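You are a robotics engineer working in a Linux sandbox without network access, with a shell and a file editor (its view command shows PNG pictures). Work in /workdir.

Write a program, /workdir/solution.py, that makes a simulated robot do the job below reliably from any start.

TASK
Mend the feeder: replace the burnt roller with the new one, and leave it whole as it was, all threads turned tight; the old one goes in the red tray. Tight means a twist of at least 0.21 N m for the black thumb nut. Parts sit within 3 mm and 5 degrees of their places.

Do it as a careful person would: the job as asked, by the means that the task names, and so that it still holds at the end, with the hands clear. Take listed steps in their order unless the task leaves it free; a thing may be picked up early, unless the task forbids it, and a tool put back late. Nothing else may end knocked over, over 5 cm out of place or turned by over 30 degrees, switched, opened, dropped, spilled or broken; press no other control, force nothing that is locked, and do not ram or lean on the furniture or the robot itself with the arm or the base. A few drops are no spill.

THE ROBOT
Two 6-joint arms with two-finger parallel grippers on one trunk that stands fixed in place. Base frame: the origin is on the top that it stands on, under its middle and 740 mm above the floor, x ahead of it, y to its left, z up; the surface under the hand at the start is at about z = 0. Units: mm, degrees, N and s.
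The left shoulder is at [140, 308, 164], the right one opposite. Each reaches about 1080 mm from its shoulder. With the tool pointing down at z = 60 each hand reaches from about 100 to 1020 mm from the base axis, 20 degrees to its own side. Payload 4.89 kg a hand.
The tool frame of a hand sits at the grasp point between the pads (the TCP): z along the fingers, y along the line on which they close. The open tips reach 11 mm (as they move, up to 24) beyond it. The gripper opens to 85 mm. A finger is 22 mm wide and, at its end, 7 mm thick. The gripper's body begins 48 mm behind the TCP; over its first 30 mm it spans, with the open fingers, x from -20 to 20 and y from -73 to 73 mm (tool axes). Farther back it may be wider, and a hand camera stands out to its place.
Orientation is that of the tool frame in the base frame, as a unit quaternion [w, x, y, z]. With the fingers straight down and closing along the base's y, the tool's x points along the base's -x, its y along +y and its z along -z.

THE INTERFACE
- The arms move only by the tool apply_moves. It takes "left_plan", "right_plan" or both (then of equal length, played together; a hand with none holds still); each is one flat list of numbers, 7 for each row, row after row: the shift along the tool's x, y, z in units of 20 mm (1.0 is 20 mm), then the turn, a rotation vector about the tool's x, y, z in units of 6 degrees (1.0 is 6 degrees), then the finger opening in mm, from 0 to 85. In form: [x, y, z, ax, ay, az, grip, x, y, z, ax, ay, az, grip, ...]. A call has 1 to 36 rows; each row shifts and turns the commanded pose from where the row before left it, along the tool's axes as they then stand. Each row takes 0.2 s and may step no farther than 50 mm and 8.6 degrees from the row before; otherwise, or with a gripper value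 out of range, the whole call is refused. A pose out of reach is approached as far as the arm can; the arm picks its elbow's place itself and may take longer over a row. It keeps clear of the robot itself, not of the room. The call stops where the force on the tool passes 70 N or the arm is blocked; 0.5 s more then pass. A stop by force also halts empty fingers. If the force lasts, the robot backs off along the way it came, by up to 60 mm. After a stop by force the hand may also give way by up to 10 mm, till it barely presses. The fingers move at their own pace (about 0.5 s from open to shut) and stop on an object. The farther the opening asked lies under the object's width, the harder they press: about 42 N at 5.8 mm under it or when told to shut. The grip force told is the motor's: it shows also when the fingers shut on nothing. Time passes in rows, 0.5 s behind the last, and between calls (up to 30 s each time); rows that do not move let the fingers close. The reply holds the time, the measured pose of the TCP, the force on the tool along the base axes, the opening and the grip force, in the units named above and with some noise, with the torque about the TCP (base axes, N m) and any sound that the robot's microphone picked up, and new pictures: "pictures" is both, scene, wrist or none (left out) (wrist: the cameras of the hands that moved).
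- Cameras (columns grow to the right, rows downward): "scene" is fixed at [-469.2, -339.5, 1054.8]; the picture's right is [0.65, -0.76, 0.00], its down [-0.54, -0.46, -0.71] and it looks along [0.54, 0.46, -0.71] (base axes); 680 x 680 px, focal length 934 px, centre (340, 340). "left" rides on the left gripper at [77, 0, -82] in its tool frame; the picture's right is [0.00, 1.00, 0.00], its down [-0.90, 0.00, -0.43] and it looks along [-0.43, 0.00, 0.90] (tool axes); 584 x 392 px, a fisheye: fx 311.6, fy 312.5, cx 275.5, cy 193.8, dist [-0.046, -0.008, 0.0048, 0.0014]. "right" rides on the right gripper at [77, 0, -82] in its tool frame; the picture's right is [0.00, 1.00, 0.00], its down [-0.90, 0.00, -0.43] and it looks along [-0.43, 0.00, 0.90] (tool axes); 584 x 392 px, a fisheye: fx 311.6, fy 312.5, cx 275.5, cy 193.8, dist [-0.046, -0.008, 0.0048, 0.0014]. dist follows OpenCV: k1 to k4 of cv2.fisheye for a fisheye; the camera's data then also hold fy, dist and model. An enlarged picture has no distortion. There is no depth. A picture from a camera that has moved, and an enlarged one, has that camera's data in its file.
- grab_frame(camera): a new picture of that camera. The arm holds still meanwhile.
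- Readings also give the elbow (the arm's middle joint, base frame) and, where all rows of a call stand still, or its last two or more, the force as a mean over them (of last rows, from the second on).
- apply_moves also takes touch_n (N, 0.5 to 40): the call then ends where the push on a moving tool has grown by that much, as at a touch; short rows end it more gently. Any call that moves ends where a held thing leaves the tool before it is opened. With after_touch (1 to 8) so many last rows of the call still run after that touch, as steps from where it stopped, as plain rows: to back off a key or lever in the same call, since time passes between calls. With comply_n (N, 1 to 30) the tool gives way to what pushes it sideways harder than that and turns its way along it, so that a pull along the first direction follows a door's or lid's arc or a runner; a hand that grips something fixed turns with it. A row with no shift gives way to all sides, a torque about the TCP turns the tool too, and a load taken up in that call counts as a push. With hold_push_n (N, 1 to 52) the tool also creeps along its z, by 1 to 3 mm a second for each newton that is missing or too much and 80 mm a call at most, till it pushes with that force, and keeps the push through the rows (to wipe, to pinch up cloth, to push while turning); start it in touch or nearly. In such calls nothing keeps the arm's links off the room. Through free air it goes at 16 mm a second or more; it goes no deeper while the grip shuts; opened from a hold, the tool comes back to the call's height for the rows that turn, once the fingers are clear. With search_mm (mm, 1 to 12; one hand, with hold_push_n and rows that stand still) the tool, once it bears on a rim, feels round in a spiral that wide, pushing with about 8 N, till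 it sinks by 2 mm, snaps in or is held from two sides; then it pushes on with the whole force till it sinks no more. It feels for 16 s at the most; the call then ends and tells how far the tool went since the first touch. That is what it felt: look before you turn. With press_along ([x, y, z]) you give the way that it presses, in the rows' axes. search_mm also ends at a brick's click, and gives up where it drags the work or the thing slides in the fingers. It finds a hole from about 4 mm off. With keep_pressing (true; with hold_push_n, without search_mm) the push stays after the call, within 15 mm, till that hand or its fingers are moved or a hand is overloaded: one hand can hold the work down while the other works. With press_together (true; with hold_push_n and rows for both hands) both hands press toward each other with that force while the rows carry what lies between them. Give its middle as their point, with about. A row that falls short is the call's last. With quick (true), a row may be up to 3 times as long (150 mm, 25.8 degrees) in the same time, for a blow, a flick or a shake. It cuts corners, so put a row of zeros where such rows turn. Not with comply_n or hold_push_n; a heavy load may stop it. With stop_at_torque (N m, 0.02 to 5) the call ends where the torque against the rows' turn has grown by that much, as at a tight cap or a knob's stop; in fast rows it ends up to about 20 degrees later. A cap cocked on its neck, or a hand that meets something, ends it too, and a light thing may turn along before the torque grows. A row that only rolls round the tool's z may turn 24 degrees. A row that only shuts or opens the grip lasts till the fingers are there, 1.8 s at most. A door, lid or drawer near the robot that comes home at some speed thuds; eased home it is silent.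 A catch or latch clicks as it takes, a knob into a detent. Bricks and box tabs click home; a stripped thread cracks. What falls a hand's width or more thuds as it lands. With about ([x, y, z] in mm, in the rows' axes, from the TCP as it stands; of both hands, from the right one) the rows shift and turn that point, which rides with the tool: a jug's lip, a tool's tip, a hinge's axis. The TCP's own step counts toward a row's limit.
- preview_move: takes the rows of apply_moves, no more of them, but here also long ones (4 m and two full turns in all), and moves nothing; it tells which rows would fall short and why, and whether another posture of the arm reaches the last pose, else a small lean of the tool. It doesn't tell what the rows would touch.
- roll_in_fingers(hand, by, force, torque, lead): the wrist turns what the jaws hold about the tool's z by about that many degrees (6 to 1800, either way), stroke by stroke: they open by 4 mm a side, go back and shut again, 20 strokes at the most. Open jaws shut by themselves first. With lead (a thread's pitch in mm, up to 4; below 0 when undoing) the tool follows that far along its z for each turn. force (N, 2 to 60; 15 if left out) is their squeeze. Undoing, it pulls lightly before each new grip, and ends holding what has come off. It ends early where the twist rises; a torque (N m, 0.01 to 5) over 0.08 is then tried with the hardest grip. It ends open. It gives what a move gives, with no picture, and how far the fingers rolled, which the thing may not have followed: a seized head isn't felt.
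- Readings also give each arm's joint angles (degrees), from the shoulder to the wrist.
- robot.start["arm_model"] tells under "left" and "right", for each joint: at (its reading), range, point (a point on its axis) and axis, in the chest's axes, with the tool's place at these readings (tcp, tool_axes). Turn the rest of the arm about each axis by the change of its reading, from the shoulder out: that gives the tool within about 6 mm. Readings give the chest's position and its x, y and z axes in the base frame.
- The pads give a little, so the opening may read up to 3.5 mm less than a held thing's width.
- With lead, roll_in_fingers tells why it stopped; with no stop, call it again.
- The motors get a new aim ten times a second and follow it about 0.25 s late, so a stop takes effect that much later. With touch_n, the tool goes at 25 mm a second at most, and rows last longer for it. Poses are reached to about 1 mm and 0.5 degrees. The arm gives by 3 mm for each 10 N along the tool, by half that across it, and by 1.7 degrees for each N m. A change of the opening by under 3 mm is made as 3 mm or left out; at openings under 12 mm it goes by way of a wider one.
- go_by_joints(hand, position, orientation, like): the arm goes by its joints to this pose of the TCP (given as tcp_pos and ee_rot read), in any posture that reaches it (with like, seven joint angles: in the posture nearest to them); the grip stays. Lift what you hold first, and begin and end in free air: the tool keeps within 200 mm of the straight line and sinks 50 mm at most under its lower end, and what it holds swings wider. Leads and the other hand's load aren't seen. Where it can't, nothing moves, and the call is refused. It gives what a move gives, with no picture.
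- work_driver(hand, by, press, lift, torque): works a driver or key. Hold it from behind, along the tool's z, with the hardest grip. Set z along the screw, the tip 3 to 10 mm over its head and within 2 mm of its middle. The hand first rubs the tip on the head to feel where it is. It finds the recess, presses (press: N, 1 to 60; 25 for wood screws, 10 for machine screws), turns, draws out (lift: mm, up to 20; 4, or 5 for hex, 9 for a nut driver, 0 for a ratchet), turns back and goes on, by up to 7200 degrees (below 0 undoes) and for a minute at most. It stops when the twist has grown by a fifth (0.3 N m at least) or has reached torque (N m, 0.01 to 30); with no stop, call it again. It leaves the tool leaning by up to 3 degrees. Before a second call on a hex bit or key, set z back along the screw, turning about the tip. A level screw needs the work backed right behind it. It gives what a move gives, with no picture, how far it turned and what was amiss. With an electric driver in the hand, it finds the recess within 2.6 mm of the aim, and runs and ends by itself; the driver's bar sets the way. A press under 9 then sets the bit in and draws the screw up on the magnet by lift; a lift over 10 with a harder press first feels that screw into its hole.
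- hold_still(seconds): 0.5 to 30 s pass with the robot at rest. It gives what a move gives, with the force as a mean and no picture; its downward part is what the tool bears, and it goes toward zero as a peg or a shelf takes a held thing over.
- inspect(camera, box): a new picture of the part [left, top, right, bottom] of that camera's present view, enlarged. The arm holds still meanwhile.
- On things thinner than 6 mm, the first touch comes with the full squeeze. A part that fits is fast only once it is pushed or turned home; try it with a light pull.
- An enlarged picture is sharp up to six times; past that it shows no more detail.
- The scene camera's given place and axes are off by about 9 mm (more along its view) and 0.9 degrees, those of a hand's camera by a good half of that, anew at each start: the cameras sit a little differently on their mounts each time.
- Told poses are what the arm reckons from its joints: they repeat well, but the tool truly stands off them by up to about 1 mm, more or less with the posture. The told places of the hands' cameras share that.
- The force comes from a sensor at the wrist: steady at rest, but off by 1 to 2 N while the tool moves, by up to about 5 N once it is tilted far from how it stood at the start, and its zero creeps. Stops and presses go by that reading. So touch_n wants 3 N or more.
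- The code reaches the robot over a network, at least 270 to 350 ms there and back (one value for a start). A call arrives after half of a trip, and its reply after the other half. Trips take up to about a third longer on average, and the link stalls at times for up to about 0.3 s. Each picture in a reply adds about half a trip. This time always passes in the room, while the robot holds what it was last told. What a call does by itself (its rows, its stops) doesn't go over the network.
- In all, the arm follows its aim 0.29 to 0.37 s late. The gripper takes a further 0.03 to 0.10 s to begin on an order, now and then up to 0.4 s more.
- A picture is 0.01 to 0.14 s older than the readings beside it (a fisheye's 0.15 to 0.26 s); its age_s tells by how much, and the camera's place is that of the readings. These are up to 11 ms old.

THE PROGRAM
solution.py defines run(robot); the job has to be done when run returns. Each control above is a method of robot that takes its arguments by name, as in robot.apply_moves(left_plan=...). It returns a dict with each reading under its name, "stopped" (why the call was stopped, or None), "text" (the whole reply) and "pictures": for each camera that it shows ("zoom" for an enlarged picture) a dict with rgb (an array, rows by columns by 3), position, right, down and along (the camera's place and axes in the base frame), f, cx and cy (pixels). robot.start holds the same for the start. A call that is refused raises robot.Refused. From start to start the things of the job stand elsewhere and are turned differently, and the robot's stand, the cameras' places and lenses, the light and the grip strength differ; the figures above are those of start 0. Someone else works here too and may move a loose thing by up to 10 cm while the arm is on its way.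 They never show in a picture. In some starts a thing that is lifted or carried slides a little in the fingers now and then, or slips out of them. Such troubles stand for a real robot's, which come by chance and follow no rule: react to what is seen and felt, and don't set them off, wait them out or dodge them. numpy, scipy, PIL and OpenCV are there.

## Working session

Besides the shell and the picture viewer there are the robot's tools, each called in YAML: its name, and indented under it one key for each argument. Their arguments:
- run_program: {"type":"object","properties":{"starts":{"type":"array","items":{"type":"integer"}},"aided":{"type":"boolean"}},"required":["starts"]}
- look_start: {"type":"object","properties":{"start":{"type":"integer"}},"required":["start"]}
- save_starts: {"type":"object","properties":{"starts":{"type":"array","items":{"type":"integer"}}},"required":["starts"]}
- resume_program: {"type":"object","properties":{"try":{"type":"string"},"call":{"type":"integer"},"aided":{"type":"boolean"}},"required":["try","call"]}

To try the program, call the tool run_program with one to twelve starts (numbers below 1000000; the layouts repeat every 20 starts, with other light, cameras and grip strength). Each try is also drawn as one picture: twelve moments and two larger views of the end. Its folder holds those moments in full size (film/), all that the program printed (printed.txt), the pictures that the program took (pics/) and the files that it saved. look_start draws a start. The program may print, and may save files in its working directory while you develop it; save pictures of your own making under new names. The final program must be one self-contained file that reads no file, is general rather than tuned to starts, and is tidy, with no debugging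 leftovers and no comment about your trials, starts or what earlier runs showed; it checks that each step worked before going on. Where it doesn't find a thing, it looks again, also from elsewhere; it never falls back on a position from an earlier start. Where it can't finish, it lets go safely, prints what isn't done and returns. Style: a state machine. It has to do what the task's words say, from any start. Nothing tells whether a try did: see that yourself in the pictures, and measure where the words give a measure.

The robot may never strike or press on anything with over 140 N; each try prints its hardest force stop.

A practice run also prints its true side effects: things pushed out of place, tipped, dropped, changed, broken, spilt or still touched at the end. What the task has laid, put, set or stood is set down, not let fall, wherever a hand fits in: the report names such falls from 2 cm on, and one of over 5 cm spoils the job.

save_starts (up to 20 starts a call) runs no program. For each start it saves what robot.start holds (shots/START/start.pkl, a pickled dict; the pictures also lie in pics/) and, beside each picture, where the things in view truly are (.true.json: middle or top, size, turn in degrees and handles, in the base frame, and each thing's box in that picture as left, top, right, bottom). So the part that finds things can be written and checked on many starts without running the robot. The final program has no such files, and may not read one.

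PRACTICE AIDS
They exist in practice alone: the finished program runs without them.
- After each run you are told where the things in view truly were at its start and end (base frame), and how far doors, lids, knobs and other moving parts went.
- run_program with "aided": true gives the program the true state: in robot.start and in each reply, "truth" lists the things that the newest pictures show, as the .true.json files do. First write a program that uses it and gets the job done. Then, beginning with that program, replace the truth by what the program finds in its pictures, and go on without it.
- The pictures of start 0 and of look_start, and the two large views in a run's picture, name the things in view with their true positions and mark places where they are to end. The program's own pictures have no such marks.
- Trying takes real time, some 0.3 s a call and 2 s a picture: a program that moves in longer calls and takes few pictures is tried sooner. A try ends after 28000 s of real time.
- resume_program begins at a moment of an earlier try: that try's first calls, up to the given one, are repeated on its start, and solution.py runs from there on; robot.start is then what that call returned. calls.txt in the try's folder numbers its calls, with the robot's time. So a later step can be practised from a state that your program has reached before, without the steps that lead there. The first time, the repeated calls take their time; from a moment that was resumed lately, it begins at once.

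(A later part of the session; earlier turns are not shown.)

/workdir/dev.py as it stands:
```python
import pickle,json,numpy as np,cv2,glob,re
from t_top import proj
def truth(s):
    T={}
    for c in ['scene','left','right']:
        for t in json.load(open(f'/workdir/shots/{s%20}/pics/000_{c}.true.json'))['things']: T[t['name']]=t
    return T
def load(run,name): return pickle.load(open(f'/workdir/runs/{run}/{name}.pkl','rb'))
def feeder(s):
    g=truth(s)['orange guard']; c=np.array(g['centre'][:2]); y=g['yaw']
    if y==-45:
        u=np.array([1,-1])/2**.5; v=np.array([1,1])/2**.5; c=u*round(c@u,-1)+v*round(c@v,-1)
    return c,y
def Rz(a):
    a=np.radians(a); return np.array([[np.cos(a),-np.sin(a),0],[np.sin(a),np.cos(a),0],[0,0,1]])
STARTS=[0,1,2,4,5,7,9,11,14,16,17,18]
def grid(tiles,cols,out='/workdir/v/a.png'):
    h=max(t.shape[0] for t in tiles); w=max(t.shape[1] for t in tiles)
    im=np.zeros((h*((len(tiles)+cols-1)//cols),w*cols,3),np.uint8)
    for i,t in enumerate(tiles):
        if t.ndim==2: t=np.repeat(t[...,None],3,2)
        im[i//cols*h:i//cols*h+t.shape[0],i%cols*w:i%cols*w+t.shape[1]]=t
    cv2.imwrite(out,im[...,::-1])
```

View /workdir/v/a.png

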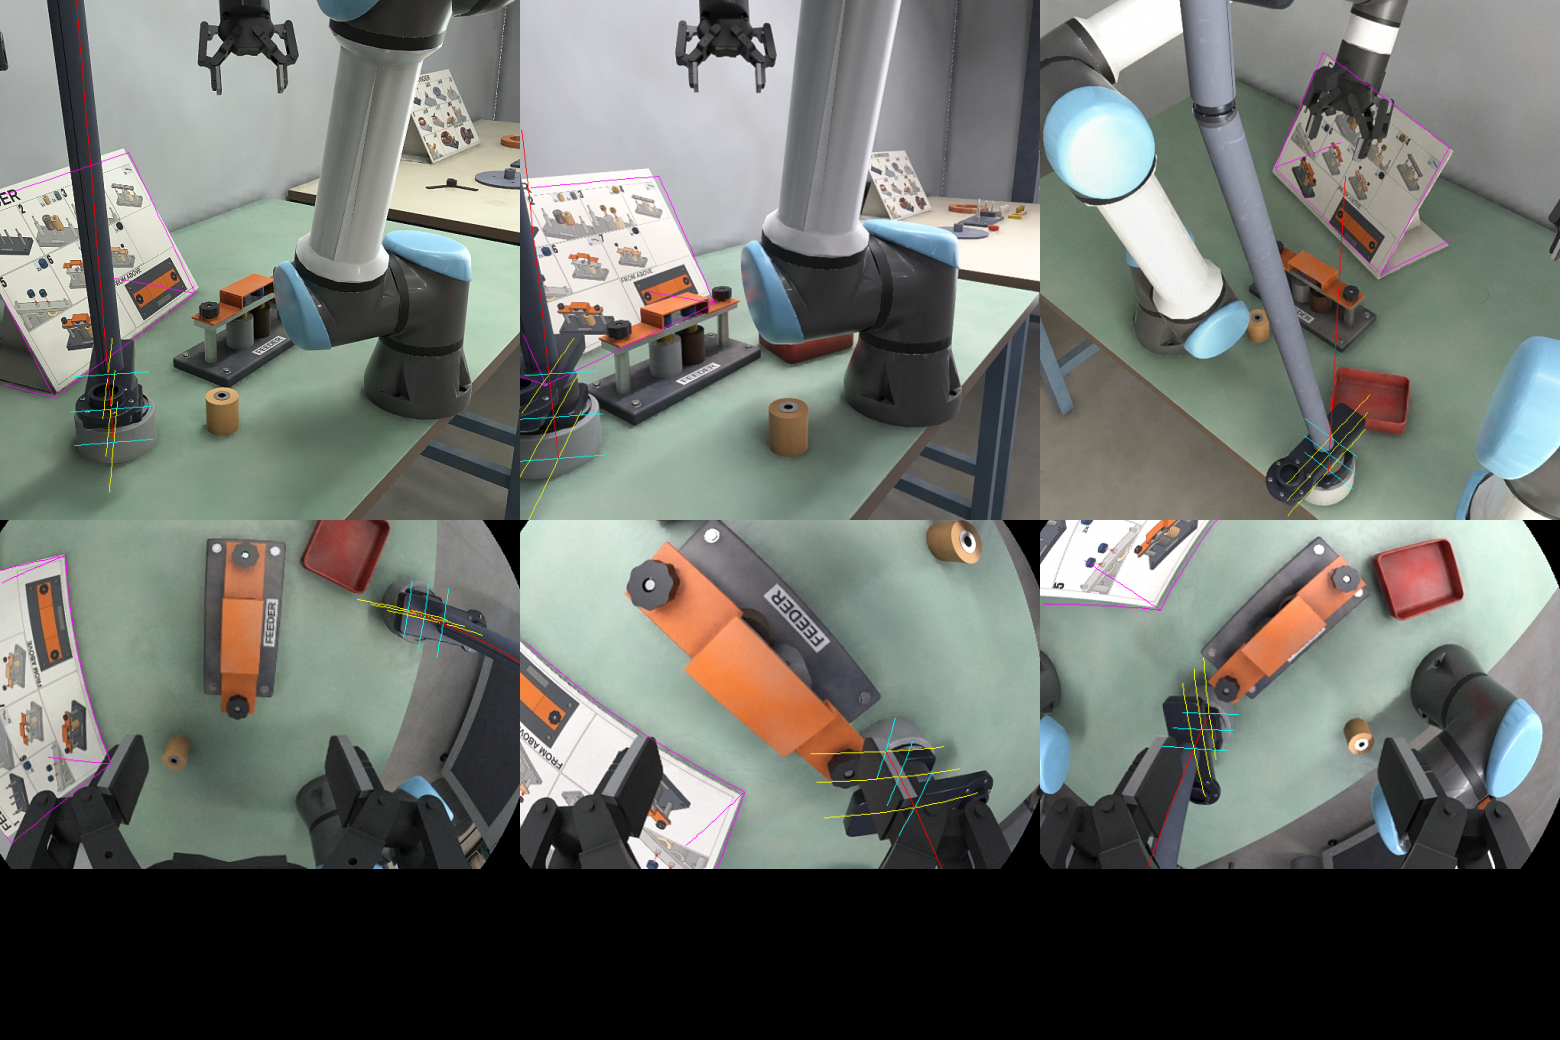

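```bash
mkdir -p /workdir/src; cd /workdir; cat > src/1_shapes.py <<'EOF'
import math

import cv2
import numpy as np
from scipy.spatial.transform import Rotation

# ------------------------------------------------------------------ geometry
# A pose is a 4 x 4 matrix. Lengths are mm, angles degrees.


def shift(x=0.0, y=0.0, z=0.0):
    pose = np.eye(4)
    pose[:3, 3] = x, y, z
    return pose


def turn(x=0.0, y=0.0, z=0.0):
    pose = np.eye(4)
    pose[:3, :3] = Rotation.from_rotvec([x, y, z], degrees=True).as_matrix()
    return pose


def inverse(pose):
    return np.linalg.inv(pose)


def apply(pose, points):
    return np.asarray(points, float) @ pose[:3, :3].T + pose[:3, 3]


def spin_of(pose):
    return Rotation.from_matrix(pose[:3, :3]).as_rotvec(degrees=True)


def heading(pose):
    return math.degrees(math.atan2(pose[1, 0], pose[0, 0]))


def lean_of(pose):
    """The angle between a pose's z axis and straight up."""
    return math.degrees(math.acos(np.clip(pose[2, 2], -1, 1)))


def wrap(angle, period=360.0):
    return (angle + period / 2) % period - period / 2


def nudged(pose, step):
    """The pose shifted by step[:3] and turned by step[3:], in its own axes."""
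    return pose @ shift(*step[:3]) @ turn(*step[3:])


def apart(a, b):
    """The distance between two poses, seen from above."""
    return float(np.hypot(*(a[:2, 3] - b[:2, 3])))


def block(xs, ys, zs):
    return np.array([(x, y, z) for x in xs for y in ys for z in zs], float)


def drum(radius, zs, sides=40, at=(0.0, 0.0)):
    a = np.arange(sides) * 2 * np.pi / sides
    return np.array([(at[0] + radius * c, at[1] + radius * s, z)
                     for z in zs for c, s in zip(np.cos(a), np.sin(a))])


def knob(core, lobe, centre, zs):
    lobes = [drum(lobe, zs, 12, (centre * math.cos(a), centre * math.sin(a)))
             for a in np.arange(8) * np.pi / 4]
    return [drum(core, zs, 24)] + lobes


def tip_reach(gap):
    """How far the finger tips stand beyond the grasp point at this opening."""
    return float(np.interp(gap, [0, 22, 29, 34, 43, 60, 72, 85],
                           [24.3, 24.1, 23.7, 23.3, 22.1, 19.1, 15.7, 10.8]))


def finger_solids(gap):
    """What the gripper hides from its own camera, in the tool's frame."""
    tip, solids = tip_reach(gap), [block((-38, 38), (-40, 40), (-75, -50))]
    for side in (-1, 1):
        y = lambda *outward: [side * (gap / 2 + o) for o in outward]
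        solids.append(block((-11.5, 11.5), y(0, 8), (tip - 38, tip + 0.3)))
        solids.append(block((-8, 8), y(6, 15), (tip - 38, tip - 4)))
        solids.append(np.vstack([block((-18, 18), y(3, 32), (tip - 50, tip - 38)),
                                 block((-20, 20), (side * 5, side * 75), (-55,))]))
    return solids
EOF
cat > src/3_vision.py <<'EOF'


# -------------------------------------------------------------------- vision

TABLE_TINT = np.array([-0.15, -0.10])    # log(red / green) and log(blue / green) of the table top


def ramp(values, zero, one):
    return np.clip((values - zero) / (one - zero), 0, 1)


class Lens:
    """What has been learnt about one camera: its colour cast and how it sits on its mount."""

    def __init__(self):
        self.gains = None
        self.mount = np.eye(4)

    def balance(self, rgb):
        """Takes the colour cast from the green table top, which fills much of a wide view."""
        log = np.log(cv2.GaussianBlur(rgb, (0, 0), 2).astype(np.float32) + 4)
        tint = log[..., ::2] - log[..., 1:2]
        green = (tint.sum(2) < -0.12) & (tint.max(2) < 0.03) & (log[..., 1] > 3.7)
        if green.mean() > 0.03:
            red, blue = np.exp(TABLE_TINT - np.median(tint[green], 0))
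            self.gains = np.float32([red, 1, blue])


class View:
    """A picture together with the place of its camera and of the fingers in it."""

    def __init__(self, picture, lens, tool=None, gap=85.0):
        self.lens, self.tool, self.gap = lens, tool, gap
        self.raw = picture["rgb"]
        self.height, self.width = self.raw.shape[:2]
        self.focal = np.array([picture["f"], picture.get("fy", picture["f"])], float)
        self.centre = np.array([picture["cx"], picture["cy"]], float) - 0.5
        self.bend = picture.get("dist")
        self.told = shift(*picture["position"])
        axes = np.array([picture[k] for k in ("right", "down", "along")], float).T
        self.told[:3, :3] = Rotation.from_matrix(axes).as_matrix()
        if lens.gains is None:
            lens.balance(self.raw)
        self.cache = {}

    @property
    def pose(self):
        return self.told @ self.lens.mount

    def flat(self, points):
        """Points as an ideal pinhole camera of focal length 1 sees them."""
        local = apply(inverse(self.pose), points)
        return local[..., :2] / np.maximum(local[..., 2:], 1e-3)

    def pixels(self, points):
        flat = self.flat(points)
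        if self.bend is not None:
            radius = np.linalg.norm(flat, axis=-1, keepdims=True) + 1e-9
            flat = flat * self.bent(np.arctan(radius)) / radius
        return flat * self.focal + self.centre

    def bent(self, angle):
        return angle * np.polyval([*self.bend[::-1], 1], angle ** 2)

    def on_level(self, pixels, z):
        """Where the rays through these pixels meet the level z; far off if they never do."""
        flat = (np.asarray(pixels, float) - self.centre) / self.focal
        if self.bend is not None:
            radius = np.linalg.norm(flat, axis=-1, keepdims=True) + 1e-9
            angles = np.linspace(0, 1.4, 300)
            flat = flat * np.tan(np.interp(radius, self.bent(angles), angles)) / radius
        rays = np.concatenate([flat, np.ones_like(flat[..., :1])], -1) @ self.pose[:3, :3].T
        eye = self.pose[:3, 3]
        return eye + rays * ((z - eye[2]) / np.minimum(rays[..., 2:], -1e-3))

    def within(self, pixels, border=2):
        x, y = pixels[..., 0], pixels[..., 1]
        inside = (x > border) & (y > border) & (x < self.width - 1 - border) & (y < self.height - 1 - border)
        if self.bend is not None:
            inside &= np.linalg.norm((pixels - self.centre) / self.focal, axis=-1) < 0.93
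        return inside

    def scale(self, point):
        """Pixels per mm at that point."""
        return self.focal[0] / np.linalg.norm(np.asarray(point) - self.pose[:3, 3])

    def sample(self, image, pixels):
        pixels = np.clip(pixels, -1e4, 1e4).astype(np.float32)
        return cv2.remap(image, pixels[..., 0], pixels[..., 1], cv2.INTER_LINEAR,
                         borderMode=cv2.BORDER_REPLICATE)

    def fingers(self):
        return [] if self.tool is None else [apply(self.tool, s) for s in finger_solids(self.gap)]

    def cover(self, solids):
        """The pixels that these convex solids would cover."""
        mask = np.zeros((self.height, self.width), np.uint8)
        for solid in solids:
            corners = solid[cv2.convexHull(np.float32(self.flat(solid)), returnPoints=False)[:, 0]]
            rim = np.linspace(corners, np.roll(corners, -1, 0), 6, endpoint=False, axis=1)
            cv2.fillPoly(mask, [np.int32(np.clip(self.pixels(rim.reshape(-1, 3)), -3e3, 3e3) * 8)], 1, shift=3)
        return mask > 0

    def clear(self):
        """The pixels that show the room rather than the fingers or the lens's rim."""
        if "clear" not in self.cache:
            grid = np.stack(np.meshgrid(np.arange(self.width), np.arange(self.height)), -1)
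            self.cache["clear"] = self.within(grid, 0) & ~self.cover(self.fingers())
        return self.cache["clear"]

    def rgb(self):
        if "rgb" not in self.cache:
            gains = 1 if self.lens.gains is None else self.lens.gains
            self.cache["rgb"] = cv2.GaussianBlur(self.raw.astype(np.float32) * gains, (0, 0), 1.0)
        return self.cache["rgb"]

    def colour(self, name):
        """From 0 to 1 for each pixel: how well it fits the named colour."""
        if name not in self.cache:
            hue, purity, light = cv2.split(cv2.cvtColor(self.rgb(), cv2.COLOR_RGB2HSV))
            purity = purity * light / (light + 6)

            def near(middle, half, least):
                off = np.abs(wrap(hue - middle))
                return ramp(off, half * 1.2 + 1, half * 0.8 - 1) * ramp(purity, least * 0.7, least * 1.3)

            green = near(135, 50, 0.07) * ramp(purity, 0.5, 0.4)
            usual = np.median(light[green > 0.5]) if (green > 0.5).mean() > 0.01 else np.percentile(light, 70)
            makers = {
                "green": lambda: green,
                "orange": lambda: near(20, 11, 0.30) * ramp(light / usual, 0.35, 0.55),
                "tan": lambda: near(31, 13, 0.25),
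                "brown": lambda: near(20, 25, 0.16) * ramp(light / usual, 1.0, 0.8),
                "brass": lambda: near(46, 17, 0.42),
                "blue": lambda: near(210, 22, 0.35),
                "red": lambda: near(358, 12, 0.28),
                "black": lambda: ramp(light / usual, 0.72, 0.45) * ramp(purity * light / usual, 0.2, 0.12)
                * (1 - green * ramp(light / usual, 0.2, 0.35)),
                "grey": lambda: (1 - green) * ramp(purity, 0.36, 0.24) * ramp(light / usual, 0.3, 0.5),
                "white": lambda: (1 - green) * ramp(purity, 0.25, 0.17) * ramp(light / usual, 0.8, 1.0),
            }
            self.cache[name] = np.float32(makers[name]())
        return self.cache[name]

    def forget(self):
        self.cache = {}


def hull_of(flat):
    """The corners of the convex hull, in order, and the outward normals of its sides."""
    order = cv2.convexHull(np.float32(flat), returnPoints=False)[:, 0]
    sides = np.roll(flat[order], -1, 0) - flat[order]
    normals = np.c_[sides[:, 1], -sides[:, 0]] / (np.linalg.norm(sides, axis=1, keepdims=True) + 1e-12)
    if normals[0] @ (flat[order].mean(0) - flat[order[0]]) > 0:
        normals = -normals
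    return order, normals


def outline(view, solids, blockers):
    """Points on the visible rim of the solids, and the rim's outward normals in the picture."""
    shapes = [view.flat(s) for s in solids + blockers]
    hulls = [hull_of(flat) for flat in shapes]
    step = 4 / view.focal[0]
    points, sides, owners = [], [], []
    for index, solid in enumerate(solids):
        order, normals = hulls[index]
        ring = np.append(order, order[0])
        along = np.append(0, np.cumsum(np.linalg.norm(np.diff(shapes[index][ring], axis=0), axis=1)))
        marks = np.arange(step / 2, along[-1], max(step, along[-1] / 400))
        side = np.searchsorted(along, marks) - 1
        share = ((marks - along[side]) / (along[side + 1] - along[side]))[:, None]
        points.append(solid[ring[side]] * (1 - share) + solid[ring[side + 1]] * share)
        sides.append(solid[ring[side + 1]] - solid[ring[side]])
        owners.append(np.c_[np.full(len(side), index), normals[side]])
    points, sides, owners = np.vstack(points), np.vstack(sides), np.vstack(owners)
    flat, pixels = view.flat(points), view.pixels(points)
    keep = view.within(pixels, 5)
    for index, (order, normals) in enumerate(hulls):
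        depth = (flat @ normals.T - (shapes[index][order] * normals).sum(1)).max(1)
        keep &= (owners[:, 0] == index) | (depth > (0.1 if index < len(solids) else 1.2) * step)
    tangent = view.pixels(points + 0.1 * sides / np.linalg.norm(sides, axis=1, keepdims=True)) - pixels
    normals = np.c_[tangent[:, 1], -tangent[:, 0]] / (np.linalg.norm(tangent, axis=1, keepdims=True) + 1e-12)
    normals *= np.sign((normals * owners[:, 1:]).sum(1, keepdims=True))
    return points[keep], normals[keep]


def find_edges(view, colour, pixels, normals, reach):
    """How far along each normal the colour ends, in pixels, and how clearly (0 to 1)."""
    offsets = np.arange(-math.ceil(reach) - 4, math.ceil(reach) + 5.0)
    probes = pixels[:, None] + offsets[:, None] * normals[:, None]
    member, rgb = view.sample(view.colour(colour), probes), view.sample(view.rgb(), probes)
    ends = np.clip(np.maximum(member[:, :-8], member[:, 1:-7]) - np.minimum(member[:, 8:], member[:, 7:-1]), 0, 1)
    slope = np.linalg.norm(rgb[:, 2:] - rgb[:, :-2], axis=2)
    score = ends * np.sqrt(slope[:, 3:-3]) * np.exp(-0.5 * (offsets[4:-4] / reach) ** 2)
    row, best = np.arange(len(pixels)), score.argmax(1)
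    peak = best + 3
    for _ in range(2):
        peak = peak + np.stack([slope[row, peak + k] for k in (-1, 0, 1)]).argmax(0) - 1
    before, top, after = (slope[row, peak + k] for k in (-1, 0, 1))
    fine = np.clip(0.5 * (before - after) / np.minimum(before - 2 * top + after, -1e-6), -0.5, 0.5)
    return offsets[peak + 1] + fine, ramp(ends[row, best], 0.15, 0.5) * ramp(top, 2.5, 7)


def fit(kind, pose, views, doubt, reaches=(5, 2.5, 1.2, 0.8), blockers=(), mount_doubt=None):
    """Lays a thing's outline on the pictures; returns its pose and the share of the rim that agrees.

    doubt tells how far the pose may be off in its own six axes. With mount_doubt,
    the camera's seat on the hand is corrected as well.
    """
    lens = views[0].lens
    sigma = np.array([*doubt, *(mount_doubt or [0] * 6)], float)
    free = np.flatnonzero(sigma)
    first_mount, state, support = lens.mount, np.zeros(12), 0.0

    def misses(trial):
        lens.mount = nudged(first_mount, trial[6:])
        placed = nudged(pose, trial[:6])
        return np.concatenate([((view.pixels(apply(placed, points)) - found) * normals).sum(1) / scale
                               for view, points, normals, found, scale, _ in rims])

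    for reach in reaches:
        placed, rims = nudged(pose, state[:6]), []
        for view in views:
            points, normals = outline(view, [apply(placed, s) for s in kind.solids],
                                      view.fingers() + list(blockers))
            if len(points) > 5:
                pixels, scale = view.pixels(points), view.scale(placed[:3, 3])
                off, clarity = find_edges(view, kind.colour, pixels, normals, max(2, reach * scale))
                rims.append((view, apply(inverse(placed), points), normals,
                             pixels + off[:, None] * normals, scale, clarity))
        if not rims:
            return placed, 0.0
        clarity = np.concatenate([rim[5] for rim in rims])
        grain = np.concatenate([np.full(len(rim[5]), max(reach * 0.35, 0.7 / rim[4])) for rim in rims])
        miss = misses(state)
        slopes = np.stack([(misses(state + 0.01 * np.eye(12)[k]) - miss) / 0.01 for k in free], 1)
        step = np.zeros(len(free))
        for _ in range(6):
            weight = 0.2 * clarity / grain ** 2 / (1 + ((miss + slopes @ step) / grain) ** 2 / 2) ** 2
            step = -np.linalg.solve(slopes.T @ (slopes * weight[:, None]) + np.diag(sigma[free] ** -2),
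                                    slopes.T @ (weight * miss) + state[free] / sigma[free] ** 2)
        state[free] += step
        support = float(np.mean((np.abs(misses(state)) < 2 * grain) & (clarity > 0.3)))
    return nudged(pose, state[:6]), support
EOF
cat >> dev.py <<'EOF'
import types
def module(files=None):
    src=''.join(open(f).read() for f in (files or sorted(glob.glob('/workdir/src/*.py'))))
    m=types.ModuleType('fd'); import sys; sys.modules['fd']=m; exec(compile(src,'fd','exec'),m.__dict__); return m
def mkview(m,d,lens,h):
    st=d['state']; q=st[h+'_ee_rot']; T=m.shift(*st[h+'_tcp_pos']); T[:3,:3]=m.Rotation.from_quat([*q[1:],q[0]]).as_matrix()
    return m.View(d['pic'],lens,T,st[h+'_finger_gap'])
def draw(m,v,solids,blockers=(),size=None,fingers=True):
    im=v.raw.copy()
    P,N=m.outline(v,solids,v.fingers()+list(blockers))
    for p in v.pixels(P): cv2.circle(im,(int(p[0]*8),int(p[1]*8)),4,(0,255,255),-1,cv2.LINE_AA,3)
    if fingers and v.tool is not None:
        c,_=cv2.findContours(np.uint8(v.cover(v.fingers())),cv2.RETR_LIST,cv2.CHAIN_APPROX_NONE); cv2.drawContours(im,c,-1,(255,0,255),1)
    if size: im=cv2.resize(im,None,fx=size/im.shape[1],fy=size/im.shape[1],interpolation=cv2.INTER_AREA)
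    return im
EOF
cat > t2.py <<'EOF'
from dev import *
import time,sys
m=module(); K=types.SimpleNamespace
def guard(L=108,W=22,H=46,z1=3,z2=24,t=3):
    return K(colour='orange',solids=[m.block((s*(H-t),s*L),(-W,W),(0,z1)) for s in(-1,1)]+[m.block((s*(H-t),s*H),(-W,W),(0,z2)) for s in(-1,1)]+[m.block((-H,H),(-W,W),(z2-t,z2))])
def calib(s,pre,G):
    c,y=feeder(s); h='left' if c[1]>0 else 'right'; lens=m.Lens(); run=f'010_start{s}'
    mkview(m,load(run,'sv_'+h),lens,h)
    V=[mkview(m,load(run,f'{pre}{k}'),lens,h) for k in range(4)]
    F0=m.shift(*c,88)@m.turn(z=y); F=F0@m.shift(4,-3,0)@m.turn(z=2)
    for reaches,md in (((16,12,8,5),[6,6,6,.7,.7,.7]),((3,2,1.2,.8),[3,3,3,.5,.5,.5])):
        bl=[m.apply(F,m.drum(15.5,(3,21),16,(u,0))) for u in(-92,92)]
        F,sup=m.fit(G,F,V,[10,10,0,.1,.1,5],reaches,bl,md)
    return F,F0,sup,lens,V,bl
if __name__=='__main__':
  tiles=[]
  for s in STARTS:
    out=f'{s:2d}'
    for pre in('cal','calz'):
        t=time.time(); G=guard(); F,F0,sup,lens,V,bl=calib(s,pre,G); D=m.inverse(F0)@F
        out+=f' | {np.round(D[:2,3],2)} {np.round(m.spin_of(D),2)} sup {sup:.2f} {np.round(lens.mount[:3,3],1)} {np.round(m.spin_of(lens.mount),2)}'
    print(out)
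    if s in(0,7): tiles+=[draw(m,v,[m.apply(F,q) for q in G.solids],bl) for v in V[1:]]
  grid(tiles,3)
EOF
python3 t2.py
```

```text
 0 | [ 0.14 -0.6 ] [ 0.02 -0.02  0.27] sup 0.97 [-2.5 -7.4 -4. ] [-0.17 -0.67 -0.34] | [ 0.36 -0.52] [ 0.03 -0.01  0.21] sup 0.96 [-3.4 -7.3 -3.6] [-0.06 -0.56 -0.27]
 1 | [-0.04 -0.11] [-0.02 -0.07  0.19] sup 0.97 [-1.   0.3  5.9] [-0.26 -0.02 -0.05] | [-0.01 -0.44] [-0.02 -0.06  0.11] sup 0.94 [-1.5  1.1  6.8] [ 0.04  0.05 -0.01]
 2 | [-0.59 -0.65] [-0.01 -0.03  0.05] sup 0.98 [ 1.2 -1.   2.6] [-0.41 -0.12 -0.1 ] | [-0.63 -0.56] [-0.01 -0.    0.03] sup 0.99 [ 1.4 -0.7  2.9] [-0.28 -0.2  -0.12]
 4 | [-0.45  0.71] [ 0.02 -0.01  0.17] sup 0.98 [-0.   2.3 -1.2] [ 0.08 -0.24 -0.16] | [-0.41  0.82] [0.   0.   0.18] sup 0.98 [ 0.2  3.1 -1.1] [ 0.26 -0.33 -0.21]
 5 | [-0.71  0.  ] [0.02 0.01 0.34] sup 0.98 [-5.3  3.2  4.2] [-0.17  0.04  0.09] | [-0.79  0.01] [0.04 0.01 0.34] sup 0.98 [-5.1  3.5  4.4] [-0.05 -0.02  0.06]
 7 | [-0.09 -0.67] [ 0.   -0.02  0.5 ] sup 0.98 [-1.2  0.4 -3.1] [-0.6  -0.14 -0.11] | [-0.29 -0.88] [0.01 0.   0.51] sup 1.00 [-0.5  1.2 -2. ] [-0.32 -0.3  -0.24]
 9 | [0.83 0.48] [ 0.03 -0.02 -0.47] sup 0.98 [5.4 5.4 3.3] [-0.55  0.   -0.18] | [1.   0.49] [ 0.03 -0.   -0.5 ] sup 0.96 [5.1 6.4 4.3] [-0.18  0.04 -0.15]
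11 | [ 0.15 -0.1 ] [ 0.03 -0.02 -0.44] sup 0.98 [1.  3.6 1.8] [-0.14 -0.1  -0.13] | [ 0.41 -0.09] [ 0.01 -0.01 -0.46] sup 0.97 [0.9 3.8 1.8] [-0.06 -0.13 -0.13]
14 | [ 0.43 -0.07] [-0.   -0.06  0.3 ] sup 0.98 [-4.2 -0.  -1.9] [-0.5  -0.22 -0.06] | [ 0.55 -0.12] [ 0.01 -0.04  0.31] sup 0.95 [-4.5  0.2 -1.3] [-0.37 -0.21 -0.11]
16 | [-0.59 -0.79] [-0.03  0.01  0.01] sup 0.99 [ 3.7 -0.1 -7.4] [-0.97  0.17 -0.04] | [-0.4  -0.72] [-0.03  0.04  0.02] sup 0.97 [ 4.2 -0.3 -7.4] [-0.96  0.05 -0.07]
17 | [-0.74  1.17] [ 0.04 -0.01  0.52] sup 0.97 [2.4 2.7 0.1] [ 0.2  -0.09 -0.2 ] | [-0.66  1.25] [0.05 0.01 0.6 ] sup 0.98 [1.9 2.8 0.4] [ 0.29 -0.01 -0.31]
18 | [0.62 0.69] [ 0.05 -0.05  0.19] sup 0.98 [2.8 4.9 4.8] [ 0.26 -0.02 -0.14] | [0.6  0.71] [ 0.06 -0.06  0.15] sup 0.92 [2.9 4.7 4.9] [ 0.28 -0.09 -0.16]
```

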